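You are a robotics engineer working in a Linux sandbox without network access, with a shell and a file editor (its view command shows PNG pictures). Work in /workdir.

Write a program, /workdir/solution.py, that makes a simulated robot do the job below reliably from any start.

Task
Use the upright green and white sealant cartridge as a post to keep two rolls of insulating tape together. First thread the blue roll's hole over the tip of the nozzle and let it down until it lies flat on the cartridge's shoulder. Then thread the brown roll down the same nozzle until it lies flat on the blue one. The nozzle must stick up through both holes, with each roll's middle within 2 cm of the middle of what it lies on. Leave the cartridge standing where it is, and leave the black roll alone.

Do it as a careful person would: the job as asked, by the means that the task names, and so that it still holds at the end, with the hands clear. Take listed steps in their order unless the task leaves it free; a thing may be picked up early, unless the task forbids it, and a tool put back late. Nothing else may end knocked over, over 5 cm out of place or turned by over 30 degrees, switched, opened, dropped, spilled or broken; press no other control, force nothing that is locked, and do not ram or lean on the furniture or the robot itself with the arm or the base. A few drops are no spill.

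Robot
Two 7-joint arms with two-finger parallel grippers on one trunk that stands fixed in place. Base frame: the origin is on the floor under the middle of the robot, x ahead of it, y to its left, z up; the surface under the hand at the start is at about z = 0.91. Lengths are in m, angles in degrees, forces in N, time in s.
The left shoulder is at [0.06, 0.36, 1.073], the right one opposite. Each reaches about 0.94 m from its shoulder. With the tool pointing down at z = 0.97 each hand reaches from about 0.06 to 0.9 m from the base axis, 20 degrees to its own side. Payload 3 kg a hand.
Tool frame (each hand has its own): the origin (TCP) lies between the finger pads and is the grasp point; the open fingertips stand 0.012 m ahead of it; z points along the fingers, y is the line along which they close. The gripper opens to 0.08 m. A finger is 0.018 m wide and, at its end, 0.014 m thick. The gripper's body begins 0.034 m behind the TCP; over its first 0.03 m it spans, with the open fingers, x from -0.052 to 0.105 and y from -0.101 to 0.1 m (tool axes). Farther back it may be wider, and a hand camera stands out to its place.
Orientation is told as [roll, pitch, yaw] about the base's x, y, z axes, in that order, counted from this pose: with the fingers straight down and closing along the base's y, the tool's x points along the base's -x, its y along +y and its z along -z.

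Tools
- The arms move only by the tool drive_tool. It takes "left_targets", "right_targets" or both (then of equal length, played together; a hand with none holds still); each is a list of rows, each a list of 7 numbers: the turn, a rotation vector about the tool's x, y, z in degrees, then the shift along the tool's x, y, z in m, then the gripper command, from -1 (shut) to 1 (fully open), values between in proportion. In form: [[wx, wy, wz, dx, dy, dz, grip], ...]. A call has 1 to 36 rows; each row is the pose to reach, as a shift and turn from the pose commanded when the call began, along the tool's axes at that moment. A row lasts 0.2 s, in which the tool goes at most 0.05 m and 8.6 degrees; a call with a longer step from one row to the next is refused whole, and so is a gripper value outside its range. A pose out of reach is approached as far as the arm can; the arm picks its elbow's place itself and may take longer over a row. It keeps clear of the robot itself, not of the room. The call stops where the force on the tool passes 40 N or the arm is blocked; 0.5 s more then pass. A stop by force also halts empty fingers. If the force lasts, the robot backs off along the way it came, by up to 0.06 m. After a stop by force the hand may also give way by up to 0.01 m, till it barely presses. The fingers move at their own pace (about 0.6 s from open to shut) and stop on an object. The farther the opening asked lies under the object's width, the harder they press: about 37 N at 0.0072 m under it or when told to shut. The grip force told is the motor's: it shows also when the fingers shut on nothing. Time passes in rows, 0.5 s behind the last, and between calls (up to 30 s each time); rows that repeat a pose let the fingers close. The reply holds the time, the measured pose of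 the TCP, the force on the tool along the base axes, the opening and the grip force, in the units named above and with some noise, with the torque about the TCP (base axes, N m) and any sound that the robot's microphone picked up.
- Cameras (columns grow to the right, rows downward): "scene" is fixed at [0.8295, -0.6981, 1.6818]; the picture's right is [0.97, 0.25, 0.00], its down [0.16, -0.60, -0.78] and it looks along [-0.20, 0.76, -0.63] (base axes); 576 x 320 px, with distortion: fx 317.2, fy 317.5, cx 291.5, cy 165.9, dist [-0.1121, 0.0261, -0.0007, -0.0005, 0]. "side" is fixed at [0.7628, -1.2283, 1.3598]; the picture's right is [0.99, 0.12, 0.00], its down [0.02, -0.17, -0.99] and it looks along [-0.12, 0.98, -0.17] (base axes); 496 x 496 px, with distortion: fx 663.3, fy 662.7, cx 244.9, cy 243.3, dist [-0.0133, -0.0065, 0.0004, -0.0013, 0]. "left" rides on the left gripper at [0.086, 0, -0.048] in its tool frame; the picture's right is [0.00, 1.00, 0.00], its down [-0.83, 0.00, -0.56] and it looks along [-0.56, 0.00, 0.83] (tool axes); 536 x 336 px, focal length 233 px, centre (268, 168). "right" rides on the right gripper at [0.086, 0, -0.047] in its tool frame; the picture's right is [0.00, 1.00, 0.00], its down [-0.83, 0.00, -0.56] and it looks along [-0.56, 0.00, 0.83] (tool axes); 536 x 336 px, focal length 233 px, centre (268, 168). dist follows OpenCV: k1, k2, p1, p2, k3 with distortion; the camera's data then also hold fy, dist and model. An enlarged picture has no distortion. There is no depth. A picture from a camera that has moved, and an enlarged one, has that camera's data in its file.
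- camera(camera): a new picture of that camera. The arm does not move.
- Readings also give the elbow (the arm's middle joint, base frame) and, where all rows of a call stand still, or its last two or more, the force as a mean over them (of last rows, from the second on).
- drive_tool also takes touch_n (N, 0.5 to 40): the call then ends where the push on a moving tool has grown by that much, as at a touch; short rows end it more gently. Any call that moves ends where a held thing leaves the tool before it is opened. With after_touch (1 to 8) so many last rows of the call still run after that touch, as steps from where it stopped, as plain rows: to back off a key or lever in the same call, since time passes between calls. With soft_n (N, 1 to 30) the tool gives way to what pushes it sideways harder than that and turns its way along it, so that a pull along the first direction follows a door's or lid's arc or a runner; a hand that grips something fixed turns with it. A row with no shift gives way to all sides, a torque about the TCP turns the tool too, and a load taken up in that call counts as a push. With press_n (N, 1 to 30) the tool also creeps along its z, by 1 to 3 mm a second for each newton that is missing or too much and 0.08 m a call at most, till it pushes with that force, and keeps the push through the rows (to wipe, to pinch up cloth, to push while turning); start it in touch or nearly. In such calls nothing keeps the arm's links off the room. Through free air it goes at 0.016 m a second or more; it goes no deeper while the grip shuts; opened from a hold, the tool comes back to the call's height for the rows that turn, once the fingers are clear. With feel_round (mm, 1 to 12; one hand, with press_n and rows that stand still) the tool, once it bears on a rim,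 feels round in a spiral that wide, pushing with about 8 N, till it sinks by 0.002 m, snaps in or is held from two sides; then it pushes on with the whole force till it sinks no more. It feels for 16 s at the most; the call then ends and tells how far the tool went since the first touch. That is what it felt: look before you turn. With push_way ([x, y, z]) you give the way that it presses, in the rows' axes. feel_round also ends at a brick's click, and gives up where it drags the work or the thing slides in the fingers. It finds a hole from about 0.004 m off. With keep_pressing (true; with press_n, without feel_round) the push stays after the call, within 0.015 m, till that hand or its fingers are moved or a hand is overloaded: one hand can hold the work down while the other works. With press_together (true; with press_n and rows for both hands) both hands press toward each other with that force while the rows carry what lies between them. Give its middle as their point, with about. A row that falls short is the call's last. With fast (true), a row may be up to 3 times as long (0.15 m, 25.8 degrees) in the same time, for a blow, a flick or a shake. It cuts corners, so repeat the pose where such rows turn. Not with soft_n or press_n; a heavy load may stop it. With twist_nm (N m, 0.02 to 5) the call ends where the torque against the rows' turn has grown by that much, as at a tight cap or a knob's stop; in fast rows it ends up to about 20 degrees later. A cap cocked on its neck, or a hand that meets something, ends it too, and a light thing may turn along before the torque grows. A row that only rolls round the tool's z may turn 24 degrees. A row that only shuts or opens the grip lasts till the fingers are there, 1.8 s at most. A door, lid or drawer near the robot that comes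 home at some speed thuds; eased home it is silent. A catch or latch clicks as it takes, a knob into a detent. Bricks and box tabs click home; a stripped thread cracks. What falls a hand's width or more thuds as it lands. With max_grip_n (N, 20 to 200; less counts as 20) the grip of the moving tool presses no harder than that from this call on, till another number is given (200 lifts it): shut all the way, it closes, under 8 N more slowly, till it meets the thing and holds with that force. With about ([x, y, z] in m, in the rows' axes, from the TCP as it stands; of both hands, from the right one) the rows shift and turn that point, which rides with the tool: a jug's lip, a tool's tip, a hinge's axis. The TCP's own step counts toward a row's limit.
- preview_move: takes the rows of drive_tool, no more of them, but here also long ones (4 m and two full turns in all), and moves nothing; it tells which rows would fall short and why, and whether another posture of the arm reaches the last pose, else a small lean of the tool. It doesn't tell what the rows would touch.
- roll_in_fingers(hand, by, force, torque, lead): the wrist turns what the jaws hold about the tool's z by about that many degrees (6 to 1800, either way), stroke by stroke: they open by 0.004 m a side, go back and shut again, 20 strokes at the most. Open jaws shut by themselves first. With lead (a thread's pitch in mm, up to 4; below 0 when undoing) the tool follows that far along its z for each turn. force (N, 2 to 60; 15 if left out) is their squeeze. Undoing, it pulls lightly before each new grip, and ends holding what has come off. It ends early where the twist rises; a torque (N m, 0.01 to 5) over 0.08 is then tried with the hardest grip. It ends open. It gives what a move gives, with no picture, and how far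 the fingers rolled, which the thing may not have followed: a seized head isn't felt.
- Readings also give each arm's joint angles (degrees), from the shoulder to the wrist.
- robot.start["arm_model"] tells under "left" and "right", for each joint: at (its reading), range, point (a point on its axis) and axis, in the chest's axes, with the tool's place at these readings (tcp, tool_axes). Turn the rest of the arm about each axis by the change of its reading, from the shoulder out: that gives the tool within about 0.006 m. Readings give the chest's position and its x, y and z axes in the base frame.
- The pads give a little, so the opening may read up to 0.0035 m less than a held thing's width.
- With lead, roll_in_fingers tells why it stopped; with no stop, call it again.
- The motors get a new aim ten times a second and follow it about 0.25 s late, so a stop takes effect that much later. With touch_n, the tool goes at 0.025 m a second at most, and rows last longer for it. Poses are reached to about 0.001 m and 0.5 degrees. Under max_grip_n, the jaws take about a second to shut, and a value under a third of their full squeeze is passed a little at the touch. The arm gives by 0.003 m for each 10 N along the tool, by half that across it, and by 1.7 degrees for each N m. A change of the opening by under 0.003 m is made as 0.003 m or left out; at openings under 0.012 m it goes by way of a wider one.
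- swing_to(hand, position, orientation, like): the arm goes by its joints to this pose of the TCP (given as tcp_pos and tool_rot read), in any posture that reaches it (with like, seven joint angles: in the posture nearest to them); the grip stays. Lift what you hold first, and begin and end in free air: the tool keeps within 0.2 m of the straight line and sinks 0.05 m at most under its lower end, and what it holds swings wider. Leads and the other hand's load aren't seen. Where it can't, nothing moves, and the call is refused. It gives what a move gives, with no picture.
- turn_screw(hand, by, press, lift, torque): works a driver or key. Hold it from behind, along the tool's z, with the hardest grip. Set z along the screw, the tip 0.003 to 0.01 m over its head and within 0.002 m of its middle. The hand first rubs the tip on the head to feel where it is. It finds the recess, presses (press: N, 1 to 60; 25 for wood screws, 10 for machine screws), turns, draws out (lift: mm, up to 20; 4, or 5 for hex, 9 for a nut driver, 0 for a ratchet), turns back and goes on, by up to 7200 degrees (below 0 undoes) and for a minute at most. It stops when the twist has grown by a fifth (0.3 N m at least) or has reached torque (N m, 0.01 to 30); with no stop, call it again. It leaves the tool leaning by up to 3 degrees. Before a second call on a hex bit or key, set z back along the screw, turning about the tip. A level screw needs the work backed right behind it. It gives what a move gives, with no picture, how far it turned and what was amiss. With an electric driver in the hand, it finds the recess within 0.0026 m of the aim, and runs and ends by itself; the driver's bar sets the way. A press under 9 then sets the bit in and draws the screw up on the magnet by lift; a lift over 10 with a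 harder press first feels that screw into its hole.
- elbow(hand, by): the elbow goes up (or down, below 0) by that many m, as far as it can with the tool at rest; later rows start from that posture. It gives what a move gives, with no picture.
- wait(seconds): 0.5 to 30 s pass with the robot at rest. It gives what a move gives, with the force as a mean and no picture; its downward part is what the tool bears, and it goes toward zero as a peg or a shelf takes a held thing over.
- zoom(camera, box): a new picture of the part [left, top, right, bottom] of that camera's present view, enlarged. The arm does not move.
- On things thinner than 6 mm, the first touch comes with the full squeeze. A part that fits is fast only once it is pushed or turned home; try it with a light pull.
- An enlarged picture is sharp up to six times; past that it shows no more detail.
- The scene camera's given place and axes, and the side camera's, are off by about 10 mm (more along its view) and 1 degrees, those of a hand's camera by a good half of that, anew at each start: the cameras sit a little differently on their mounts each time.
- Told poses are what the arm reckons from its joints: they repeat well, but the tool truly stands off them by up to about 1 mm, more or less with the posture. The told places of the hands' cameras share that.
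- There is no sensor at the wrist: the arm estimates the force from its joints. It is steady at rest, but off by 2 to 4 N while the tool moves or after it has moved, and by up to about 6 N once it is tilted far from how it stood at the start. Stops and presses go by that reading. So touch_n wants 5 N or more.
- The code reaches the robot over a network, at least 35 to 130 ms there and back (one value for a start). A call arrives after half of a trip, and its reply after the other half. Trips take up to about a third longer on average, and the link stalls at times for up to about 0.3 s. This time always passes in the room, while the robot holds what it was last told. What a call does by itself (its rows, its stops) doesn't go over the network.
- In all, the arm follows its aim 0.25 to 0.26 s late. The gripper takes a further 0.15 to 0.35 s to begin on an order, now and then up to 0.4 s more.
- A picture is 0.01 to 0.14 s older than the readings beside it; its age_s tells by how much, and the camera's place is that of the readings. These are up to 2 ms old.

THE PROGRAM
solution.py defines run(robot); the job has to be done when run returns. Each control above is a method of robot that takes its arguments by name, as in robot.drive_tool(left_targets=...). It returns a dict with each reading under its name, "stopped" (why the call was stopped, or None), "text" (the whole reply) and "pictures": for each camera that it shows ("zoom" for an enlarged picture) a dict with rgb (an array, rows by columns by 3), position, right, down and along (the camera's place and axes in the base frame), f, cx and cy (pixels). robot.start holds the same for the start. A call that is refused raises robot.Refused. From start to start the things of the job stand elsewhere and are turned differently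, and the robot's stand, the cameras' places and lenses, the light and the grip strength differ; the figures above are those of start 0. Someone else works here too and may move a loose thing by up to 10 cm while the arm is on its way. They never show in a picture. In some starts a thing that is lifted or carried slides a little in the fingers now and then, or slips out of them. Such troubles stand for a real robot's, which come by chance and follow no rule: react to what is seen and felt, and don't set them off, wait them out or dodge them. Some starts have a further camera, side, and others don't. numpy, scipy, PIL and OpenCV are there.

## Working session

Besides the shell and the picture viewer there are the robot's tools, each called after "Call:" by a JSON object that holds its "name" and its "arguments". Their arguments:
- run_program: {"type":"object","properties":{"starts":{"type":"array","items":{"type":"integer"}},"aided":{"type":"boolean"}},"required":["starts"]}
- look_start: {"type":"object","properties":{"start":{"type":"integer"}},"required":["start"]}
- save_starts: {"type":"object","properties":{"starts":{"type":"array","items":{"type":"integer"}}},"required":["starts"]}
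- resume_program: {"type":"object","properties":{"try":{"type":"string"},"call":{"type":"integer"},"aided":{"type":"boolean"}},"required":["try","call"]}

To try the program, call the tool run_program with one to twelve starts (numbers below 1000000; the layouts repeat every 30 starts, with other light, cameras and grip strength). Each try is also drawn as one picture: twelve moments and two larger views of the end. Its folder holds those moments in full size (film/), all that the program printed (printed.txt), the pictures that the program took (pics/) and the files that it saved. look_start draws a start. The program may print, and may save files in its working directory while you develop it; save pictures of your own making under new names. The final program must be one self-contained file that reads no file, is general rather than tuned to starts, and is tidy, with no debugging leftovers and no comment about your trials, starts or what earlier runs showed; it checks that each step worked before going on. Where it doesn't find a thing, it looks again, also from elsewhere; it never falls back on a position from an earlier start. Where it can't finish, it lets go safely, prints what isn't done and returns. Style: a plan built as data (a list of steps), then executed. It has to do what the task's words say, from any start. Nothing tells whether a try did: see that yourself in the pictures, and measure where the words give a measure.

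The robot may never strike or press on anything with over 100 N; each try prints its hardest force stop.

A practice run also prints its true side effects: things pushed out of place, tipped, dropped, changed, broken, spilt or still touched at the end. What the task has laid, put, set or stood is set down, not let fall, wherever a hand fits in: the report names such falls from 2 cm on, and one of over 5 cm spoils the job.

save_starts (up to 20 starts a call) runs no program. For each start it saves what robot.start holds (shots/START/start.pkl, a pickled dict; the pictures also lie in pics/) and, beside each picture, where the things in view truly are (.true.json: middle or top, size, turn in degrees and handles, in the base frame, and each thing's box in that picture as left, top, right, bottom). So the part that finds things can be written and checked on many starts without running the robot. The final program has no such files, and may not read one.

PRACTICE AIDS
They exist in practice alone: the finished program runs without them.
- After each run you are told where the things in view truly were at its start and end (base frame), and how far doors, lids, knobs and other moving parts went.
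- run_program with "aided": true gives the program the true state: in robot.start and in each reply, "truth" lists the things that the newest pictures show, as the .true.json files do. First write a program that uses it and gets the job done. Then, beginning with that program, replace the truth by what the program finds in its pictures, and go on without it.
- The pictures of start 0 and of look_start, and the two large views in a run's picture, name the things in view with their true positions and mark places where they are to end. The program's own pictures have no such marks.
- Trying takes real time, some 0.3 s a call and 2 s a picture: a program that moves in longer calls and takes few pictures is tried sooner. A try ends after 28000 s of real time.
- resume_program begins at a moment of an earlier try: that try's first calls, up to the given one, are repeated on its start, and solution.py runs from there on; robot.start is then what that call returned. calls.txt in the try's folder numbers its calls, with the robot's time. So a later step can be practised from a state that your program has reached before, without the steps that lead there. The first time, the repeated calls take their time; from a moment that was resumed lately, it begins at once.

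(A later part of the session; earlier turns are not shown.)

```bash
cd /workdir && cat src/p4_rig.py src/p5_job.py
```

```text
# --------------------------------------------------------------------------------------- working the robot

TOLD_AXES = np.diag([-1.0, 1.0, -1.0])
OPEN, SHUT = 1.0, -1.0
TOUCH_N = 8


class Setback(Exception):
    """A step did not work."""


class Rig:
    """The robot's controls in terms of poses (position, axes) and postures (radians)."""

    def __init__(self, robot):
        self.robot, self.readings = robot, dict(robot.start)
        self.arms = {hand: Arm(hand) for hand in HANDS}
        self.grips = dict.fromkeys(HANDS, OPEN)
        self.mounts = {}

    def call(self, control, **arguments):
        reply = getattr(self.robot, control)(**arguments)
        self.readings.update(reply)
        return reply

    def pose(self, hand):
        turn = Rotation.from_euler("xyz", self.readings[hand + "_tool_rot"], degrees=True)
        return np.array(self.readings[hand + "_tcp_pos"]), turn.as_matrix() @ TOLD_AXES

    def joints(self, hand):
        return np.radians(self.readings[hand + "_joint angles"])

    def width(self, hand):
        return self.readings[hand + "_width"]

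    def holds_roll(self, hand):
        return self.grips[hand] == SHUT and abs(self.width(hand) - (2 * ROLL_R - 0.002)) < 0.006

    def view(self, camera, picture=None):
        """A new picture of a camera, or the given one; a hand's camera is calibrated on its first good one."""
        picture = picture or self.call("camera", camera=camera)["pictures"][camera]
        if camera not in HANDS:
            return View(picture)
        tool = (*self.pose(camera), self.width(camera))
        if camera not in self.mounts and self.grips[camera] == OPEN:
            mount, share = find_mount(picture, tool)
            if share > 0.6:
                self.mounts[camera] = mount
        return View(picture, tool, self.mounts.get(camera, np.zeros(6)))

    def glide(self, hand, pose, step=0.02, guarded=False):
        """Moves the tool straight to a pose; tells whether it got there without being stopped."""
        while True:
            position, axes = self.pose(hand)
            turn = Rotation.from_matrix(axes.T @ pose[1]).as_rotvec(degrees=True)
            shift = (pose[0] - position) @ axes
            count = int(max(np.linalg.norm(shift) / step, np.linalg.norm(turn) / 5)) + 1
            rows = [[*(np.append(turn, shift) * k / count), self.grips[hand]] for k in range(1, min(count, 36) + 1)]
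            options = {"touch_n": TOUCH_N} if guarded else {}
            if self.call("drive_tool", **{hand + "_targets": rows}, **options)["stopped"]:
                return False
            if count <= 36 or np.linalg.norm(self.pose(hand)[0] - position) < step:
                return np.linalg.norm(self.pose(hand)[0] - pose[0]) < 0.004

    def grip(self, hand, command):
        self.grips[hand] = command
        self.call("drive_tool", **{hand + "_targets": [[0, 0, 0, 0, 0, 0, command]] * 3})

    def swing(self, hand, posture):
        """Moves the joints straight to a posture, in smaller parts where the robot refuses the whole."""
        for share in (1, 0.5, 0.25):
            target = self.joints(hand) + share * (posture - self.joints(hand))
            position, axes = (part[0] for part in self.arms[hand].tool(target))
            orientation = Rotation.from_matrix(axes @ TOLD_AXES).as_euler("xyz", degrees=True)
            try:
                reply = self.call("swing_to", hand=hand, position=position.tolist(),
                                  orientation=orientation.tolist(), like=np.degrees(target).tolist())
            except self.robot.Refused:
                continue
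            if reply["stopped"]:
                raise Setback(f"the {hand} arm was stopped on its way")
            return share == 1
        raise Setback(f"the {hand} arm found no way")


# ----------------------------------------------------------------------------------------------- the job

Course = namedtuple("Course", "cost hand hold")
Relay = namedtuple("Relay", "cost hand hold spot")


class Job:
    """The steps of the job, and what they know: the scene, the working hand, its load and its way out."""

    def __init__(self, robot):
        self.rig, self.scene = Rig(robot), Scene()
        self.hand = HANDS[0]
        self.held = self.hold = self.visit = self.course = self.relay = None
        self.way_out, self.failed_entries = [], []

    # ---- looking

    def observe(self, view):
        """Corrects the scene by a picture, and tells which things it showed."""
        scene, seen, close = self.scene, set(), view.tool is not None
        least_shift = 0 if close else 0.045
        pose, share = fit_corner(view, scene.corner)
        if close and share > 0.4:
            scene.corner = Corner(*pose)
        xy, share = fit_cartridge(view, scene.cartridge, bool(scene.threaded))
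        if share < 0.4:
            guess, score = search_cartridge([view], scene.cartridge[:2], (0.13, 0.13), 0.004)
            xy, share = fit_cartridge(view, guess, bool(scene.threaded)) if score > 0.4 else (xy, 0)
        if share >= 0.4:
            seen.add("cartridge")
            if np.linalg.norm(xy - scene.cartridge[:2]) > least_shift:
                scene.cartridge = np.append(xy, COUNTER_Z)
        view.cartridge = scene.cartridge
        for colour, (middle, _) in find_rolls(view, scene.corner).items():
            if colour != self.held and colour not in scene.threaded:
                seen.add(colour)
                if np.linalg.norm(middle - scene.rolls.get(colour, np.inf)) > least_shift:
                    scene.rolls[colour] = middle
        return seen

    def look(self):
        """Looks with the working hand, at the scene and at the roll that it may hold."""
        view = self.rig.view(self.hand)
        if self.held:
            self.check_load()
            hold, share = fit_hold(view, self.hold, self.held)
            if share < 0.35:
                raise Setback(f"the {self.held} roll does not sit properly in the fingers")
            self.hold = hold
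        return self.observe(view)

    def check_load(self):
        if self.held and not self.rig.holds_roll(self.hand):
            colour, self.held = self.held, None
            raise Setback(f"the {colour} roll slipped out of the fingers")

    # ---- moving

    def space(self, hand, handled=None, load=None, alone=False):
        other = next(name for name in HANDS if name != hand)
        other_arm = None if alone else self.rig.arms[other].balls(self.rig.joints(other))
        return Space(self.rig.arms[hand], self.scene, other_arm, handled, load)

    def travel(self, hand, goal):
        """Swings an arm to a posture along a clear route, in short parts."""
        rig, route = self.rig, None
        load = self.hold if self.held and hand == self.hand else None
        for _ in range(60):
            route = route or self.space(hand, load=load).route(rig.joints(hand), goal, load is not None)
            if not route:
                break
            rest = route[0] - rig.joints(hand)
            parts = int(np.abs(rest / LONGEST_SWING).max()) + 1
            posture = rig.joints(hand) + rest / parts
            whole = rig.swing(hand, posture)
            self.check_load()
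            if whole and parts == 1:
                route.pop(0)
                if not route:
                    return
            if whole and np.abs(rig.joints(hand) - posture).max() > 0.15:
                route = None
        raise Setback(f"no clear route for the {hand} arm")

    def park(self, hand):
        """Folds an arm away to its own side, unless it is behind the panel."""
        rig, joints = self.rig, self.rig.joints(hand)
        u, v, _ = self.scene.corner.local(rig.pose(hand)[0])
        if u > 0 and v > 0:
            return
        postures = np.radians([[turn, -35, 0, 110, 0, 100, 0] for turn in (-50, -70, -90, -30)])
        postures[:, 6] = joints[6]
        gaps = np.minimum(self.space(hand, alone=True).clearance(postures), 0.1)
        if np.abs(postures[gaps.argmax()] - joints).max() > 0.2:
            self.travel(hand, postures[gaps.argmax()])

    def take_turn(self, hand):
        """Makes this the working hand, with the other arm out of its way."""
        self.back_out()
        self.park(next(name for name in HANDS if name != hand))
        self.hand = hand

    def visits(self, hand, hold, middle, choices, handled=None, alone=False):
        return plan_visits(self.space(hand, handled, alone=alone), hold, middle, choices, self.rig.joints(hand),
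                           self.failed_entries)

    def enter(self, middle, choices, handled=None):
        """Takes the working hand to the first stop of its best visit to a middle."""
        self.back_out()
        visits = self.visits(self.hand, self.hold, middle, choices, handled)
        if not visits:
            raise Setback(f"the {self.hand} hand cannot get to the place")
        self.visit = visits[0]
        self.travel(self.hand, self.visit.entry)

    def steer(self, middle, stop, handled=None):
        """The tool's poses from this stop of the visit on, at the best heading from where the arm is now."""
        way = adjust_visit(self.space(self.hand, handled), self.hold, middle, self.visit, stop,
                           self.rig.joints(self.hand))
        if way is None:
            raise Setback("the way on is not clear")
        self.visit, poses = way
        return poses

    def advance(self, pose, step=0.02, guarded=False):
        """Glides on, and keeps the way back."""
        self.way_out.append(self.rig.pose(self.hand))
        arrived = self.rig.glide(self.hand, pose, step, guarded)
        self.check_load()
        if not arrived:
            raise Setback(f"the {self.hand} hand met something on its way")

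    def back_out(self, keep=0):
        """Glides back the way that the hand came, all but its first legs."""
        while len(self.way_out) > keep:
            self.rig.glide(self.hand, self.way_out.pop(), 0.015)

    def lower_to(self, pose):
        """Lets the held roll down the last bit, till it is there or touches."""
        position, axes = pose
        self.advance((position + 0.008 * UP, axes), 0.004, guarded=True)
        self.rig.glide(self.hand, (position + 0.001 * UP, axes), 0.001, guarded=True)

    # ---- handling

    def take(self, colour, hand, hold):
        """Picks a roll off the counter."""
        self.take_turn(hand)
        self.hold = hold
        self.enter(self.scene.rolls[colour], COUNTER_STOPS, colour)
        for stop in (1, 2):
            planned = self.scene.rolls[colour]
            if colour not in self.look() and stop == 2:
                del self.scene.rolls[colour]
                raise Setback(f"the {colour} roll is not where it was")
            if np.linalg.norm(self.scene.rolls[colour] - planned) > 0.035:
                raise Setback(f"the {colour} roll lies elsewhere now")
            poses = self.steer(self.scene.rolls[colour], stop, colour)
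            self.advance(poses[0])
        self.advance(poses[1], 0.003, guarded=True)
        self.rig.grip(hand, SHUT)
        if not self.rig.holds_roll(hand):
            raise Setback(f"the fingers did not close on the {colour} roll")
        self.held = colour
        del self.scene.rolls[colour]
        self.back_out(keep=1)
        self.look()

    def put_down(self, spot):
        """Lays the held roll on the counter."""
        self.enter(spot, COUNTER_STOPS)
        self.look()
        self.advance(self.steer(spot, 1)[0])
        self.look()
        poses = self.steer(spot, 2)
        self.advance(poses[0])
        self.lower_to(poses[1])
        self.rig.grip(self.hand, OPEN)
        self.scene.rolls[self.held], self.held = spot, None
        self.back_out()

    def free_spots(self, colour):
        """Places on the counter for a roll, the roomiest first."""
        scene = self.scene
        u, v = np.mgrid[0.08:0.5:0.06, -0.37:-0.08:0.055].reshape(2, -1)
        spots = scene.corner.place(u, v, COUNTER_Z + ROLL_H / 2)
        others = [middle[:2] for name, middle in scene.rolls.items() if name != colour] + [scene.cartridge[:2]]
        room = cdist(spots[:, :2], others).min(1)
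        return [spots[k] for k in np.argsort(-room) if room[k] > 0.09]

    def cost(self, hand, hold, middle, choices, colour):
        visits = self.visits(hand, hold, middle, choices, colour, alone=True)
        return visits[0].cost + 2 * (hand != self.hand) if visits else np.inf

    # ---- the steps of the plan

    def survey(self, _):
        """Finds the cartridge, the furniture and the rolls."""
        rig, scene, pictures = self.rig, self.scene, self.rig.readings["pictures"]
        views = [rig.view(camera, pictures.get(camera)) for camera in ("scene", *HANDS)]
        xy, score = search_cartridge(views)
        if score < 0.5:
            raise Setback("the cartridge is not to be seen")
        scene.cartridge, scene.corner = np.append(xy, COUNTER_Z), search_corner(views, xy)
        for view in views[1:]:
            pose, share = fit_corner(view, scene.corner, (0.015, 0.015, 0.03), (7, 5, 3, 2))
            if share > 0.35:
                scene.corner = Corner(*pose)
        for view in views[:1] + sorted(views[1:], key=lambda v: -np.linalg.norm(v.eye - scene.cartridge)):
            self.observe(view)

    def find(self, colour):
        """Makes sure that the roll's place is known."""
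        if self.held or colour in self.scene.rolls:
            return
        self.observe(self.rig.view("scene"))
        for u, v in LOOKOUTS:
            if colour in self.scene.rolls:
                return
            self.hold = Hold.from_counter(34)
            lookout = self.scene.corner.place(u, v, COUNTER_Z + 0.33)
            stops = [[(0, 0.01, 0), (0, 0, 0)]]
            self.take_turn(min(HANDS, key=lambda hand: self.cost(hand, self.hold, lookout, stops, colour)))
            if np.isfinite(self.cost(self.hand, self.hold, lookout, stops, colour)):
                self.enter(lookout, stops)
                self.look()
        if colour not in self.scene.rolls:
            raise Setback(f"the {colour} roll is not to be seen")

    def choose(self, colour):
        """Chooses hand and hold for a roll and, if it lies awkwardly, a place to shift it to first."""
        self.relay, scene = None, self.scene
        if self.held:
            return
        seat, middle = scene.seat(), scene.rolls[colour]
        options = [(hand, Hold.from_counter(tilt)) for hand in HANDS for tilt in THREADING_TILTS]
        to_seat = [Course(self.cost(*option, seat, nozzle_stops(seat), colour), *option) for option in options]
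        to_roll = [Course(self.cost(*option, middle, COUNTER_STOPS, colour), *option) for option in options]
        self.course = min((a._replace(cost=a.cost + b.cost) for a, b in zip(to_seat, to_roll)), key=by_cost)
        last = min(to_seat, key=by_cost)
        if not np.isfinite(last.cost):
            raise Setback("neither hand can get over the nozzle")
        if self.course.cost < last.cost + RELAY_COST:
            return
        options = [(hand, Hold.from_counter(tilt)) for hand in HANDS for tilt in OTHER_TILTS]
        to_roll += [Course(self.cost(*option, middle, COUNTER_STOPS, colour), *option) for option in options]
        firsts = [first for first in sorted(to_roll, key=by_cost)[:2] if np.isfinite(first.cost)]
        relays = []
        for spot in self.free_spots(colour)[:14]:
            onward = self.cost(last.hand, last.hold, spot, COUNTER_STOPS, colour)
            relays += [Relay(onward + first.cost + self.cost(first.hand, first.hold, spot, COUNTER_STOPS, colour),
                             first.hand, first.hold, spot) for first in firsts if np.isfinite(onward)]
        relay = min(relays, key=by_cost, default=None)
        if relay and last.cost + relay.cost < self.course.cost:
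            self.course, self.relay = last, relay
        elif not np.isfinite(self.course.cost):
            raise Setback(f"neither hand can get at the {colour} roll")

    def shift(self, colour):
        """Moves an awkwardly lying roll to where it can be taken for threading."""
        if self.relay:
            self.take(colour, self.relay.hand, self.relay.hold)
            self.put_down(self.relay.spot)

    def pick(self, colour):
        if not self.held:
            self.take(colour, self.course.hand, self.course.hold)

    def carry(self, colour):
        """Brings the roll's hole over the nozzle's tip."""
        planned = self.scene.seat()
        self.enter(planned, nozzle_stops(planned))
        if "cartridge" not in self.look():
            raise Setback("the cartridge is not where it was")
        if np.linalg.norm(self.scene.seat() - planned) > 0.03:
            raise Setback("the cartridge stands elsewhere now")
        self.advance(self.steer(self.scene.seat(), 1)[0], 0.01)

    def lower(self, colour):
        """Lets the roll down the nozzle onto its seat, and lets go."""
        self.look()
        self.lower_to(self.steer(self.scene.seat(), 2)[0])
        self.rig.view(self.hand)
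        self.rig.grip(self.hand, OPEN)
        self.held = None
        self.rig.view(self.hand)
        del self.way_out[1:]
        self.back_out()

    def inspect(self, colour):
        """Checks that the roll lies flat and centred on its seat."""
        seat = self.scene.seat()
        view = self.rig.view(self.hand)
        values, share = fit_threaded(view, seat, colour)
        print("inspect", (values[:3] - seat) * 1000, np.degrees(values[3:]), share)
        self.scene.threaded.append(colour)
        self.observe(view)

    def recover(self):
        """Gets the working hand back into free air after a setback."""
        if self.visit is not None:
            self.failed_entries.append(self.visit.entry)
        if not self.held and self.rig.grips[self.hand] != OPEN:
            self.rig.grip(self.hand, OPEN)
        self.back_out()


def by_cost(option):
    return option.cost


Step = namedtuple("Step", "action colour")
ROLL_ACTIONS = (Job.find, Job.choose, Job.shift, Job.pick, Job.carry, Job.lower, Job.inspect)
MOST_SETBACKS = 12


def build_plan():
    return [Step(Job.survey, None)] + [Step(action, colour) for colour in ("blue", "brown") for action in ROLL_ACTIONS]


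def run(robot):
    job, plan = Job(robot), build_plan()
    index, setbacks = 0, 0
    while index < len(plan):
        step = plan[index]
        try:
            step.action(job, step.colour)
            index += 1
        except (Setback, robot.Refused) as setback:
            print(f"Setback in step '{step.action.__name__}': {setback}")
            job.recover()
            setbacks += 1
            if setbacks > MOST_SETBACKS:
                print("Not done")
                return
            index = next(k for k, other in enumerate(plan) if other.colour == step.colour)
    print("Done: both rolls lie on the cartridge.")
```

```bash
cd /workdir && cat src/debug.py build.py show.py t_plan.py; ls runs
```

```text
# ======== debug wrapper
import pickle,time
np.set_printoptions(precision=1,suppress=True,linewidth=220)
LOG=[]; TR={}
def _truth(job):
    T=job.rig.readings.get('truth') or []
    out={'rolls':[(np.array(t['centre']),t['tilt']) for t in T if 'roll of ins' in t['name']]}
    for t in T:
        if 'cartridge' in t['name']: TR['cart']=np.array(t['centre'])
    return out
_call=Rig.call
def call(self,control,**a):
    before={h:self.joints(h) for h in HANDS}
    try: r=_call(self,control,**a)
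    except self.robot.Refused as e:
        print('   REFUSED',control,np.degrees(before.get(a.get('hand'),0)),np.array(a.get('like',0)),e); raise
    if r.get('stopped'): print('   STOP',r['clock'],control,r['stopped'][:110])
    if control=='swing_to':
        d=np.degrees(self.joints(a['hand']))-a['like']
        if np.abs(d).max()>6: print('   drift',np.array(a['like']),d)
    if control=='drive_tool':
        h=[k for k in HANDS if k+'_targets' in a][0]; p,R=self.arms[h].tool(self.joints(h))
        P,_=self.arms[h].follow(before[h],p,R,10); d=np.degrees(self.joints(h)-P[0,-1])
        if np.abs(d).max()>4: print('   dls dev',np.degrees(P[0,-1]),d)
    return r
Rig.call=call
_view=Rig.view
def view(self,camera,picture=None):
    picture=picture or self.call('camera',camera=camera)['pictures'][camera]
    v=_view(self,camera,picture); J=self.job
    LOG.append(dict(camera=camera,picture=picture,tool=v.tool,mount=self.mounts.get(camera),truth=self.readings.get('truth'),clock=self.readings['clock'],
        held=J.held,hold=J.hold and tuple(J.hold),step=TR.get('step'),threaded=list(J.scene.threaded),corner=J.scene.corner and J.scene.corner.pose,cartridge=J.scene.cartridge,rolls=dict(J.scene.rolls)))
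    return v
Rig.view=view
_init=Job.__init__
def init(self,robot): _init(self,robot); self.rig.job=self
Job.__init__=init
_observe=Job.observe
def observe(self,view):
    seen=_observe(self,view); T=_truth(self); s=self.scene; o=[]
    if 'cartridge' in seen: o+=['cart',(s.cartridge-TR['cart'])[:2]*1000 if 'cart' in TR else s.cartridge[:2]*1000]
    for c in sorted(seen-{'cartridge'}):
        d=min((s.rolls[c]-t for t,_ in T['rolls']),key=np.linalg.norm,default=s.rolls[c])
        o+=[c,d[:2]*1000 if np.linalg.norm(d)<.1 or not T['rolls'] else 'x']
    if self.held and view.tool:
        p,R,_=view.tool; m=p+R@self.hold.middle
        t=min(T['rolls'],key=lambda t:np.linalg.norm(t[0]-m),default=(m,0))
        o+=['HOLD',self.hold.middle@aim(0,self.hold.tilt).T*1000,'%.1f'%self.hold.tilt,'err',(m-t[0])*1000,'tilt %.1f/%s'%(np.degrees(np.arccos((R@self.hold.roll_axes())[2,2])),t[1])]
    print('  pic%d'%(len(LOG)-1),'t=%.0f'%self.rig.readings['clock'],'corner',s.corner.pose*[1000,1000,57.3],*o)
    return seen
Job.observe=observe
_enter=Job.enter
def enter(self,middle,choices,handled=None):
    _enter(self,middle,choices,handled); v=self.visit
    print('  enter',self.hand,'tilt %.0f head %.0f cost %.1f'%(self.hold.tilt,v.heading,v.cost),'rank',choices.index(v.stops),np.degrees(v.entry))
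Job.enter=enter
def _wrap(f):
    def g(job,c):
        TR['step']=f.__name__; t=time.process_time(); f(job,c)
        if f.__name__=='choose': print('choose',c,job.course and ('%.1f'%job.course.cost,job.course.hand,job.course.hold.tilt),job.relay and ('%.1f'%job.relay.cost,job.relay.hand,job.relay.hold.tilt,job.relay.spot*100),'cpu %.1f'%(time.process_time()-t))
    g.__name__=f.__name__; return g
_plan=build_plan
def build_plan(): return [Step(_wrap(s.action),s.colour) for s in _plan()]
_run=run
def run(robot):
    try: _run(robot)
    finally: pickle.dump(LOG,open('log.pkl','wb'))
import sys,glob
parts=sorted(glob.glob('/workdir/src/p[0-9]*.py'))
s=''.join(open(p).read() for p in parts).rstrip()+'\n'
open('/workdir/core.py','w').write(s)
for extra in sys.argv[1:]:
    if extra!='final': s+='\n\n'+open('/workdir/src/'+extra+'.py').read()
if sys.argv[1:]: open('/workdir/solution.py','w').write(s)
import pickle,sys,numpy as np,cv2,glob
run=sys.argv[1]; L=pickle.load(open(glob.glob(f'/workdir/runs/{run}*/log.pkl')[-1],'rb'))
ims=[]
for k in map(int,sys.argv[2:]):
    im=cv2.resize(L[k]['picture']['rgb'],(536,336))[...,::-1].copy(); cv2.putText(im,f"{k} {L[k]['step']}",(4,16),0,.5,(0,255,255),1); ims.append(im)
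n=3 if len(ims)>4 else 2
while len(ims)%n: ims.append(ims[0]*0)
cv2.imwrite('/workdir/v/show.png',np.vstack([np.hstack(ims[i:i+n]) for i in range(0,len(ims),n)]))
from util import *; from core import *
import feas,time,sys
np.set_printoptions(precision=0,suppress=True,linewidth=200)
def scene_of(i):
    T=truth(i); s=Scene(); s.corner=Corner(*feas.room(i).pose); s.cartridge=np.array([*T['cart'][:2],.91])
    s.rolls=dict(blue=T['blue'],brown=T['brown'],black=feas.RM[i]['black']); return s
if __name__=='__main__':
  for i in range(int(sys.argv[1]),int(sys.argv[2])):
    s=scene_of(i); st=load(i); t=time.time()
    for col in('blue','brown'):
        line=''
        for h in HANDS:
            A=Arm(h); q=np.radians(st[h+'_joint angles'])
            for tilt in THREADING_TILTS:
                H=Hold.from_counter(tilt)
                a=plan_visits(Space(A,s,handled=col),H,s.rolls[col],counter_stops(),q)
                b=plan_visits(Space(A,s,handled=col),H,s.seat(),nozzle_stops(s.seat()),a[0].entry if a else q)
                line+=' %s%d:%4s/%4s'%(h[0],tilt,'%.1f'%a[0].cost if a else '-','%.1f'%b[0].cost if b else '-')
        print('%2d %5s'%(i,col),line)
        s.rolls[col]=s.seat(); s.threaded.append(col)
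  print(time.time()-t)
003_start0
004_start0
005_start1
005_start2
006_start28
007_start11
007_start2
007_start22
007_start7
008_start7
009_start7
010_start22
010_start7
011_start9
012_start9
013_start0
013_start1
013_start10
013_start12
013_start13
013_start2
013_start3
013_start4
013_start5
013_start6
013_start7
013_start8
```

```bash
cd /workdir && cat runs/013_start7/printed.txt | cut -c1-260; echo ------; cat runs/013_start7/calls.txt | cut -c1-160 | head -80; ls runs/013_start7
```

```text
  pic2 t=0 corner [341.   65.2  -0.3] cart [13. 20.] black x blue [24.1 12.5] brown [23.5  6.3]
  pic2 t=0 corner [340.8  65.1  -0.3] cart [-1.9 -0.1] black x blue [-0.6 -0.5] brown [-1.6 -0.7]
  pic2 t=0 corner [340.8  65.1  -0.3]
choose blue ('8.1', 'right', 55) None cpu 3.3
   drift [ 15.4   6.6  -4.5  99.2  43.  110.   52.5] [-8.   0.   8.7  0.1 -0.7 -0.7  0.7]
  enter right tilt 55 head 140 cost 3.7 rank 0 [ 15.4   6.6  -4.5  99.2  43.  110.   52.5]
  pic3 t=8 corner [340.8  65.1  -0.3] blue [-1.4 -0.6]
  pic4 t=11 corner [340.8  65.1  -0.3] blue [-1.  -0.4]
   STOP 18.6 drive_tool stopped in row 3 (right hand): the held thing left the tool; the commanded pose is now the measured one
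Setback in step 'pick': the blue roll slipped out of the fingers
  pic6 t=25 corner [340.8  65.1  -0.3] cart [-1.9 -0.1] black x blue [23.8 12.2] brown [-1.6 -0.7]
choose blue ('8.2', 'right', 55) None cpu 3.3
  enter right tilt 55 head 140 cost 3.3 rank 0 [ -2.3  12.4  14.9  92.4  40.8 109.5  55.3]
  pic7 t=31 corner [340.8  65.1  -0.3] blue [-1.2 -0.6]
  pic8 t=34 corner [340.8  65.1  -0.3] blue [-0.9 -0.6]
   STOP 41.4 drive_tool stopped in row 1 (right hand): the held thing left the tool; the commanded pose is now the measured one
Setback in step 'pick': the blue roll slipped out of the fingers
  pic10 t=47 corner [340.8  65.1  -0.3] cart [-1.9 -0.1] black [-2.9 -1.9] blue [23.5 11.3] brown [-1.6 -0.7]
choose blue ('8.3', 'right', 55) None cpu 3.7
  enter right tilt 55 head 124 cost 3.4 rank 0 [-20.2   0.9  27.3 107.6  47.5  99.8  59.3]
  pic11 t=54 corner [348.   65.2  -0.1] blue [-2.2 -0.9]
  pic12 t=57 corner [348.   65.2  -0.1] blue [-1.3 -0.9]
   dls dev [ -6.7  12.1  27.9 133.9  54.6  65.5  39.9] [-4.5  0.5  4.6  0.1 -0.9 -0.8  0.5]
   STOP 64.7 drive_tool stopped in row 2 (right hand): the held thing left the tool; the commanded pose is now the measured one
Setback in step 'pick': the blue roll slipped out of the fingers
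  pic14 t=71 corner [348.   65.2  -0.1] cart [-1.9 -0.1] black [-2.9 -1.9] brown [-1.6 -0.7]
  enter right tilt 34 head 104 cost 0.3 rank 0 [-14.3 -16.6  21.5 111.6  39.6  89.5  79.7]
  pic15 t=73 corner [340.4  65.8  -0.3] cart [-2.9 -0.3] blue [-1.8  0.6] brown [-2.3  0.5]
choose blue ('8.4', 'right', 55) None cpu 3.7
  enter right tilt 55 head 120 cost 3.4 rank 0 [ -2.2  -6.4   6.5 115.9  48.9  98.4  58.9]
  pic16 t=80 corner [349.2  64.6  -0.3] blue [-1.8 -0.6]
  pic17 t=82 corner [349.2  64.6  -0.3] blue [-1.7  0.1]
  pic18 t=91 corner [349.2  64.6  -0.3] HOLD [  5.    0.4 -12.2] 54.9 err [-0.3 -0.4 -2.4] tilt 0.1/0
   STOP 94.2 drive_tool stopped in row 12 (right hand): the held thing left the tool; the commanded pose is now the measured one
   drift [  9.4   0.2  -1.2 110.9  17.6  73.3  -1.1] [-8.9  0.1  8.9 -0.1 -0.1  0.1 -0.2]
Setback in step 'carry': the blue roll slipped out of the fingers
  pic19 t=99 corner [349.2  64.6  -0.3] cart [-2.9 -0.3] black [-2.9 -1.9] brown [-2.3  0.5]
  enter right tilt 34 head 168 cost 0.6 rank 0 [  0.8   8.2  17.5  80.3  16.6 120.7  35.6]
  pic20 t=102 corner [348.4  67.3  -1.1] blue [-0.7 -0.1] brown [-1.2 -0.3]
choose blue ('8.2', 'right', 55) None cpu 3.5
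  enter right tilt 55 head 148 cost 3.5 rank 0 [ -1.1  24.2   6.8  73.7  34.4 124.5  47. ]
  pic21 t=108 corner [338.8  64.9  -0.4] blue [-0.4 -1. ] brown [-1.6 -1. ]
  pic22 t=111 corner [338.8  64.9  -0.4] blue [-0.5 -0.7]
  pic23 t=120 corner [338.8  64.9  -0.4] HOLD [  5.9   0.4 -12.5] 54.2 err [-0.4 -0.8 -2.7] tilt 1.4/1
   STOP 130.0 swing_to stopped (right hand): the held thing left the tool; the commanded pose is now the measured one
   drift [   1.7   12.1   14.3   98.3  -51.9   26.9 -119.5] [ -0.1   4.5   1.6 -10.1  11.9  24.7  14.5]
Setback in step 'carry': the right arm was stopped on its way
choose blue ('8.2', 'right', 55) None cpu 0.0
Setback in step 'carry': the blue roll slipped out of the fingers
  pic24 t=134 corner [338.8  64.9  -0.4] cart [-2.9 -0.3] black [-2.9 -1.9] blue [30.8  8.9] brown [-1.6 -1. ]
choose blue ('13.5', 'right', 55) None cpu 0.6
  enter right tilt 55 head -16 cost 10.3 rank 0 [  22.9   25.5    1.2   81.7  -56.    39.9 -106. ]
  pic25 t=137 corner [338.8  64.9  -0.4] cart [0.7 1.2] black [0.2 0.5] blue [ 0.6 -0.1]
  pic26 t=140 corner [338.8  64.9  -0.4] cart [-0.   0.9] black [-0.2  0.9] blue [-0.   0.1]
  pic27 t=148 corner [338.8  64.9  -0.4] cart [0.1 0.4] black [-0.   0.5] HOLD [  5.3   0.9 -12.6] 54.3 err [ 0.2  0.5 -2.4] tilt 1.0/0
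   STOP 151.9 drive_tool stopped in row 12 (right hand): the held thing left the tool; the commanded pose is now the measured one
Setback in step 'carry': the blue roll slipped out of the fingers
  pic28 t=156 corner [338.8  64.9  -0.4] cart [0.1 0.4] black [-0.   0.5] blue [30.8  9.8] brown [-1.6 -1. ]
choose blue ('7.1', 'right', 55) None cpu 1.6
  enter right tilt 55 head 0 cost 3.8 rank 0 [ -15.6   18.1   43.4   99.   -70.6   30.4 -107.3]
  pic29 t=161 corner [343.6  66.2  -0.1] cart [-0.6  1.6] black [-0.1  0.5] blue [ 0.1 -0.2]
  pic30 t=164 corner [343.6  66.2  -0.1] cart [-0.4  1.7] black [-0.3  1.1] blue [-0.2  0.9]
  pic31 t=172 corner [343.6  66.2  -0.1] cart [-1.1  1.3] black [-0.6  0.5] HOLD [  4.8   0.9 -12.7] 54.7 err [ 0.6  0.6 -2.3] tilt 0.2/0
  enter right tilt 55 head 0 cost 3.2 rank 0 [ -33.    16.9   49.9   99.3  -58.9   23.7 -125.2]
  pic32 t=178 corner [345.6  67.   -0.6] cart [ 1.3 -3.4] HOLD [  6.2  -0.  -13.9] 57.2 err [-0.6  0.  -2.5] tilt 2.7/3
  pic33 t=181 corner [345.6  67.   -0.6] HOLD [  6.4   1.2 -14.4] 57.5 err [-0.1  0.2 -2.8] tilt 0.2/0
inspect [-3.8 -0.9 -3.7] [ 4.2 -7.2] 0.8333333333333334
  pic36 t=192 corner [344.6  69.8  -0.5] cart [ 0.7 -0.6] black [-0.2  0.8]
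choose brown ('7.2', 'right', 55) None cpu 3.0
  enter right tilt 55 head -56 cost 4.5 rank 0 [ 61.4 -21.  -17.5 130.8 -59.5  88.6 -65.7]
  pic37 t=203 corner [344.8  66.6  -0.4] cart [ 1.2 -1.3] brown [ 0.4 -0.3]
  pic38 t=205 corner [344.8  66.6  -0.4] brown [0.  0.4]
  pic39 t=214 corner [344.8  66.6  -0.4] HOLD [  5.4   0.5 -11.7] 54.9 err [-0.1  0.  -1.7] tilt 0.2/0
   STOP 219.5 swing_to stopped (right hand): the held thing left the tool; the commanded pose is now the measured one
   drift [ 45.  -16.2 -19.6 106.6 -52.1  58.7 -90.9] [11.1 -3.5  3.1 18.9 -9.4 21.7 20.8]
Setback in step 'carry': the right arm was stopped on its way
choose brown ('7.2', 'right', 55) None cpu 0.0
Setback in step 'carry': the brown roll slipped out of the fingers
  pic40 t=224 corner [344.8  66.6  -0.4] cart [ 1.2 -1.3] black [-0.2  0.8]
  enter right tilt 34 head -20 cost 0.3 rank 0 [  39.7  -27.2   -4.1  126.6  -33.2   63.8 -113.7]
  pic41 t=226 corner [338.1  66.   -0.3]
   drift [  46.4    3.1  -25.5   98.1  -21.2   51.8 -137.6] [-9.6 -0.1  9.9 -0.2 -0.8  0.4  0.3]
  enter right tilt 34 head -12 cost 0.5 rank 0 [  46.4    3.1  -25.5   98.1  -21.2   51.8 -137.6]
  pic42 t=228 corner [343.3  66.9  -0.2] cart [ 0.2 -0.5] black [-0.9  0.3]
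  enter right tilt 34 head -40 cost 0.5 rank 0 [  16.8  -30.5  -21.1  128.9  -36.6   55.7 -129.6]
  pic43 t=231 corner [342.7  66.1  -0.3]
  enter right tilt 34 head -24 cost 0.4 rank 0 [  26.6   -2.5  -18.5  104.3  -23.5   50.6 -137.6]
  pic44 t=234 corner [343.5  66.2  -0.2] cart [ 0.8 -0.9] black [-0.7 -0.2]
  enter right tilt 34 head 40 cost 0.8 rank 0 [  68.7  -11.6  -37.1  113.6   -2.1   42.1 -188.8]
  pic45 t=238 corner [342.6  60.4  -0.4] cart [-1.1  0.9] black x
Setback in step 'find': the brown roll is not to be seen
  pic46 t=238 corner [342.6  60.4  -0.4] cart [-1.1  0.9] black x
  enter right tilt 34 head 40 cost 0.4 rank 0 [  54.5  -38.1  -26.   135.3  -13.1   46.3 -185. ]
  pic47 t=241 corner [341.3  65.6  -0.1] cart [-2.5  1.2] black x
  enter right tilt 34 head 8 cost 0.5 rank 0 [  40.9    1.3  -22.4  101.6   -7.9   43.9 -165.2]
  pic48 t=244 corner [342.9  66.5  -0.1] cart [-0.   0.3] black [-0.8  0.9]
  enter right tilt 34 head -8 cost 0.5 rank 0 [  22.6  -35.8  -30.9  132.3  -23.9   46.4 -169.2]
  pic49 t=248 corner [342.9  66.5  -0.1] black x
  enter right tilt 34 head -4 cost 0.4 rank 0 [  29.9   -4.4  -24.1  107.9  -10.3   42.9 -165.2]
  pic50 t=251 corner [343.3  66.3  -0.2] cart [ 0.5 -0.6] black [-0.9  0. ]
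  enter right tilt 34 head 36 cost 0.7 rank 0 [  36.3   -9.4   -6.7  113.9    4.    41.6 -188.8]
  pic51 t=253 corner [340.8  63.9  -0.2] cart [-1.9  1.5] black x
Setback in step 'find': the brown roll is not to be seen
  pic52 t=253 corner [340.8  63.9  -0.2] cart [-1.9  1.5] black x
  enter right tilt 34 head 32 cost 0.3 rank 0 [  34.4  -34.4   -8.4  136.1   -2.    44.1 -184.9]
  pic53 t=256 corner [340.8  65.9  -0.1] black x
   drift [  44.4    1.3  -25.8  101.7   -7.8   43.9 -165.2] [-8.2 -0.2  8.2  0.2  0.1 -0.2 -0.1]
  enter right tilt 34 head 8 cost 0.5 rank 0 [  44.4    1.3  -25.8  101.7   -7.8   43.9 -165.2]
  pic54 t=259 corner [343.   66.3  -0.1] cart [-0.1 -0.6] black [-0.9  0.6]
  enter right tilt 34 head -8 cost 0.5 rank 0 [  16.1  -33.9  -26.   132.6  -18.3   45.  -173.1]
  pic55 t=262 corner [340.8  65.8  -0.2]
  enter right tilt 34 head -4 cost 0.4 rank 0 [  28.6   -4.9  -22.9  108.4  -10.4   42.8 -165.2]
  pic56 t=265 corner [343.2  66.5  -0.2] cart [ 0.4 -0.6] black [-0.9  0.1]
  enter right tilt 34 head 44 cost 0.7 rank 0 [  94.6  -19.2  -59.3  112.9  -14.    43.8 -185. ]
  pic57 t=270 corner [343.6  66.   -0.8] cart [-1.4  0.7] black x
Setback in step 'find': the brown roll is not to be seen
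  pic58 t=270 corner [343.6  66.   -0.8] cart [-1.4  0.7] black x
  enter right tilt 34 head 40 cost 0.5 rank 0 [  65.6  -41.5  -33.6  134.6  -23.3   48.4 -177.1]
  pic59 t=272 corner [340.9  65.5  -0.2] cart [-3.2  1. ] black x
  enter right tilt 34 head 8 cost 0.6 rank 0 [  42.1    1.2  -23.6  101.8   -7.9   43.8 -165.2]
  pic60 t=276 corner [342.   66.5  -0.2] cart [-0.9 -0.4] black [-1.9  0.5]
  enter right tilt 34 head -8 cost 0.5 rank 0 [  22.5  -36.1  -30.8  132.5  -23.9   46.5 -169.2]
  pic61 t=279 corner [340.   65.5  -0.2]
  enter right tilt 34 head -4 cost 0.4 rank 0 [  28.2   -5.   -22.5  108.5  -10.4   42.8 -165.2]
  pic62 t=282 corner [343.   66.6  -0.2] cart [ 0.2 -0.5] black [-1.1  0.4]
  enter right tilt 34 head 44 cost 0.9 rank 0 [ 109.1  -31.1  -67.5  111.7  -32.5   48.5 -173.3]
  pic63 t=288 corner [342.   58.   -0.1] cart [-0.7  0.8] black x
Setback in step 'find': the brown roll is not to be seen
Not done
------
1 8.2 s swing_to
2 8.3 s camera
3 11.0 s drive_tool
4 11.1 s camera
5 12.4 s drive_tool
6 15.2 s drive_tool
7 17.2 s drive_tool
8 18.6 s drive_tool
9 20.2 s drive_tool
10 20.3 s camera
11 22.1 s drive_tool
12 25.2 s drive_tool
13 25.3 s camera
14 31.1 s swing_to
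15 31.2 s camera
16 33.9 s drive_tool
17 34.0 s camera
18 35.3 s drive_tool
19 38.1 s drive_tool
20 39.7 s drive_tool
21 40.9 s drive_tool
22 41.4 s drive_tool
23 41.5 s camera
24 43.3 s drive_tool
25 47.3 s drive_tool
26 47.4 s camera
27 54.1 s swing_to
28 54.1 s camera
29 56.9 s drive_tool
30 57.0 s camera
31 58.3 s drive_tool
32 61.0 s drive_tool
33 63.6 s drive_tool
34 64.7 s drive_tool
35 66.0 s drive_tool
36 66.1 s camera
37 68.1 s drive_tool
38 71.3 s drive_tool
39 71.4 s camera
40 73.4 s swing_to
41 73.5 s camera
42 79.6 s swing_to
43 79.7 s camera
44 82.4 s drive_tool
45 82.5 s camera
46 83.8 s drive_tool
47 86.5 s drive_tool
48 88.6 s drive_tool
49 89.8 s drive_tool
50 91.2 s drive_tool
51 91.2 s camera
52 94.2 s drive_tool
53 96.9 s swing_to
54 98.7 s drive_tool
55 98.8 s camera
56 100.9 s swing_to
57 102.3 s swing_to
58 102.3 s camera
59 108.3 s swing_to
60 108.4 s camera
61 111.1 s drive_tool
62 111.2 s camera
63 112.5 s drive_tool
64 115.3 s drive_tool
65 117.3 s drive_tool
66 118.5 s drive_tool
67 119.9 s drive_tool
68 120.0 s camera
69 123.3 s drive_tool
70 126.1 s swing_to
71 128.2 s swing_to
72 130.0 s swing_to
73 132.2 s swing_to
74 133.9 s drive_tool
75 134.0 s camera
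76 137.2 s swing_to
77 137.2 s camera
78 140.0 s drive_tool
79 140.0 s camera
80 141.3 s drive_tool
calls.txt
film
film.png
log.pkl
pics
printed.txt
solution.py
```

```bash
cd /workdir && cat runs/013_start1/printed.txt | cut -c1-260; echo -----; cat runs/013_start4/printed.txt | cut -c1-260
```

```text
  pic2 t=0 corner [379.9 205.7  -0.3] cart [-3.  5.] black x blue [17.1  9.7] brown [10.9 12.9]
  pic2 t=0 corner [379.2 205.4  -0.2] cart [-9.8 -4.5] black [-5.4 -3. ] brown [-10.   -1.2]
  pic2 t=0 corner [384.8 212.4  -0. ] cart [-0.3 -3.7] black x blue [ 1.8 -1.6] brown [ 0.9 -2.2]
choose blue ('7.3', 'right', 55) None cpu 4.5
  enter right tilt 55 head 100 cost 4.0 rank 0 [ 13.  -10.2  22.9 123.1  66.7  57.7  82. ]
  pic3 t=18 corner [384.4 213.2   0. ] blue [-0.9 -1.2]
  pic4 t=21 corner [384.4 213.2   0. ] blue [-0.5 -0.6]
  pic5 t=30 corner [384.4 213.2   0. ] HOLD [  5.4   0.6 -12.4] 55.0 err [-0.3 -0.4 -1.6] tilt 0.1/0
  enter right tilt 55 head 80 cost 2.6 rank 0 [  2.5  -6.4   6.  115.   60.   64.7  84.3]
  pic6 t=36 corner [390.4 213.6  -0.1] cart [-0.9 -0.6] black [-1.9 -1.2] brown [-1.6 -0.7] HOLD [  5.2   0.5 -17.5] 59.7 err [-0.3  0.2 -1.9] tilt 4.8/5
  pic7 t=40 corner [390.  215.2  -0.1] HOLD [  6.    0.2 -20.9] 62.9 err [-0.2 -0.3 -2. ] tilt 3.4/3
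inspect [-0.9  1.3 -3.4] [-0.9  0. ] 0.90625
  pic10 t=50 corner [390.1 213.7  -0.2] cart [-0.8 -0.1] black [-2.  -1.6] brown [-1.7 -1.1]
choose brown ('13.2', 'right', 55) None cpu 3.2
  enter right tilt 55 head -28 cost 10.8 rank 0 [ -26.5  -36.5   57.1  134.3  -26.    39.4 -102.5]
  pic11 t=60 corner [394.3 216.7   0.1] cart [1.3 1.2] black [0.6 0.8] brown [0.1 0.9]
  pic12 t=63 corner [394.3 216.7   0.1] brown [ 0.  -0.3]
Setback in step 'pick': the brown roll does not sit properly in the fingers
   STOP 72.1 drive_tool stopped in row 1 (right hand): the held thing left the tool; the commanded pose is now the measured one
choose brown ('13.2', 'right', 55) None cpu 0.0
Setback in step 'carry': the brown roll slipped out of the fingers
  pic14 t=76 corner [394.3 216.7   0.1] cart [1.3 1.2] black [0.6 0.8] brown [11.4 12.7]
choose brown ('8.1', 'right', 55) None cpu 4.2
  enter right tilt 55 head 108 cost 4.9 rank 0 [-52.1  22.8  63.   95.   34.3  84.3  75.9]
  pic15 t=90 corner [390.4 213.2  -0.2] cart [-0.7 -0. ] black [-1.9 -1.4] brown [-1.6 -1. ]
  pic16 t=93 corner [390.4 213.2  -0.2] cart [ 0.  -0.8] black [-1.3 -1.3] brown [-0.5 -0.4]
  pic17 t=102 corner [390.4 213.2  -0.2] cart [-0.2 -0.8] black [-2.1 -0.8] HOLD [  5.    0.6 -11.5] 55.3 err [-0.9 -0.  -1.8] tilt 0.4/0
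  enter right tilt 55 head 100 cost 2.3 rank 0 [-48.2  21.6  64.6  93.2  37.   75.8  85. ]
  pic18 t=107 corner [390.4 213.8  -0.1] cart [-1.6  0.6] HOLD [  5.6   0.3 -11.4] 55.3 err [-0.4 -0.5 -1.2] tilt 0.1/0
   STOP 108.3 drive_tool stopped in row 4 (right hand): the held thing left the tool; the commanded pose is now the measured one
Setback in step 'carry': the brown roll slipped out of the fingers
  pic19 t=112 corner [390.4 213.8  -0.1] black [-2.1 -0.8] brown [10.9 12. ]
choose brown ('6.6', 'right', 55) None cpu 3.7
  enter right tilt 55 head 56 cost 4.1 rank 0 [-20.7 -17.7  28.9 130.4  73.4  46.5  88. ]
  pic20 t=119 corner [390.3 215.3  -0.2] cart [-0.3  0.9] black [-1.8 -0.5] brown [-1.4 -0.5]
  pic21 t=122 corner [390.3 215.3  -0.2] cart [-0.3 -0.1] black [-1.2 -0.4] brown [-0.8 -0.4]
  pic22 t=131 corner [390.3 215.3  -0.2] cart [-0.7  0.3] black [-1.  -0.1] HOLD [  5.8   0.6 -11.4] 55.1 err [-0.7 -0.5 -1.4] tilt 0.5/0
  enter right tilt 55 head 80 cost 2.5 rank 0 [-29.4  -7.9  36.2 114.7  63.8  67.6  82.8]
  pic23 t=137 corner [390.8 214.9  -0.2] cart [-0.7  0.6] black [-1.9 -0.9] HOLD [  5.7   0.1 -11.9] 55.1 err [-0.2  0.1 -2.3] tilt 0.1/0
  pic24 t=140 corner [390.4 214.9  -0.1] HOLD [  6.1   0.4 -11.9] 55.0 err [ 0.2  0.3 -2.2] tilt 0.1/0
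inspect [-0.8  1.  -1.9] [-1.3 -0.3] 0.9583333333333334
  pic27 t=150 corner [390.4 214.5  -0.2] cart [-1.1  0.5] black [-2.1 -0.8]
Done: both rolls lie on the cartridge.
-----
  pic2 t=0 corner [498.7 313.4  -0.2] cart [ 0. 14.] black x blue [-14.1   8. ] brown [-10.2  14.3]
  pic2 t=0 corner [505.6 317.9   0.6] cart [4.8 5.9] black x blue [8.1 3.5] brown [6. 2.]
  pic2 t=0 corner [499.3 313.7  -0.2] cart [1.  1.4] black x blue [ 0.4 -0.2] brown [0.3 0.9]
choose blue ('14.3', 'left', 55) None cpu 2.4
  enter left tilt 55 head 52 cost 4.0 rank 0 [ 15.9  25.5  23.6  79.  -65.6  84.2 -78.9]
  pic3 t=15 corner [490.  311.9  -0.1] cart [-3.5 -4.4] black [-3.3 -1.7] blue [-1.7 -3.3]
  pic4 t=18 corner [488.7 310.3   0. ] cart [-3.8 -3.3] blue [-1.4 -3.2]
  pic5 t=26 corner [488.6 310.4   0.1] cart [-3.8 -3.1] HOLD [  5.6  -0.9 -13.2] 55.2 err [-0.6 -2.8 -3.6] tilt 0.4/1
   STOP 27.9 drive_tool stopped in row 5 (left hand): the held thing left the tool; the commanded pose is now the measured one
Setback in step 'carry': the blue roll slipped out of the fingers
  pic6 t=32 corner [488.6 310.4   0.1] cart [-3.8 -3.1] black [-3.3 -1.7] blue [-13.6  10.5] brown [0.3 0.9]
choose blue ('8.4', 'left', 55) None cpu 3.1
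  enter left tilt 55 head 44 cost 3.2 rank 0 [ 47.1  13.2 -11.2  95.3 -55.6  71.2 -80.5]
  pic7 t=38 corner [489.7 310.6   0.1] cart [-4.2 -4.9] black [-2.3 -2.5] blue [-2.5 -3.1]
  pic8 t=40 corner [489.7 310.6   0.1] blue [-2.5 -3.3]
  pic9 t=49 corner [489.7 310.6   0.1] HOLD [  6.4  -1.5 -13.4] 55.1 err [-1.2 -3.1 -2.8] tilt 0.5/0
  enter left tilt 55 head 4 cost 4.9 rank 0 [  62.8   24.4  -55.3   97.5    1.6   15.3 -157.4]
  pic10 t=56 corner [489.6 311.7   0. ] cart [-3.8 -2. ] black [-2.6 -1.2] HOLD [  6.5  -1.9 -13.6] 54.9 err [-2.1 -1.8 -3.4] tilt 0.4/0
  pic11 t=59 corner [490.4 310.9   0. ] HOLD [  6.8  -2.4 -13.5] 55.0 err [-2.3 -2.5 -2.6] tilt 0.3/0
inspect [-0.9  1.3 -3.1] [-0.4 -0.6] 0.9166666666666666
  pic14 t=70 corner [490.1 311.9   0.1] cart [-1.6 -2. ] black [-2.1 -1.6]
choose brown ('9.5', 'left', 55) None cpu 2.2
  enter left tilt 55 head -64 cost 5.4 rank 0 [ 73.3  35.2 -69.8  90.6  90.1  62.2  94.8]
  pic15 t=82 corner [489.6 316.3  -0.4] black [-3.4  0.8] brown [-2.7  1.1]
  pic16 t=85 corner [489.6 316.3  -0.4] brown [-2.8  0.4]
  pic17 t=94 corner [489.6 316.3  -0.4] HOLD [  5.6  -2.1 -12.2] 55.0 err [-2.4 -0.3 -2.6] tilt 0.3/0
   drift [  60.9   24.2  -53.6   97.     1.    15.4 -157.4] [-3.5 -1.6  4.  -0.3 -6.2  0.4  4.3]
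  enter left tilt 55 head 4 cost 6.3 rank 0 [  60.9   24.2  -53.6   97.     1.    15.4 -157.4]
  pic18 t=106 corner [492.  315.7  -0.4] cart [-0.6 -2. ] black [-2.5 -1.5] HOLD [  4.7  -1.9 -19.7] 54.3 err [-1.8 -2.3 -3.4] tilt 0.6/0
  pic19 t=110 corner [490.5 311.3  -0. ] HOLD [  4.7  -2.5 -19.5] 54.6 err [-2.3 -1.9 -2.2] tilt 0.2/0
inspect [-1.2  1.6 -0.5] [-0.6  0.8] 0.8958333333333334
  pic22 t=120 corner [490.1 312.   -0. ] cart [-1.8 -1.7] black [-2.4 -1.5]
Done: both rolls lie on the cartridge.
```

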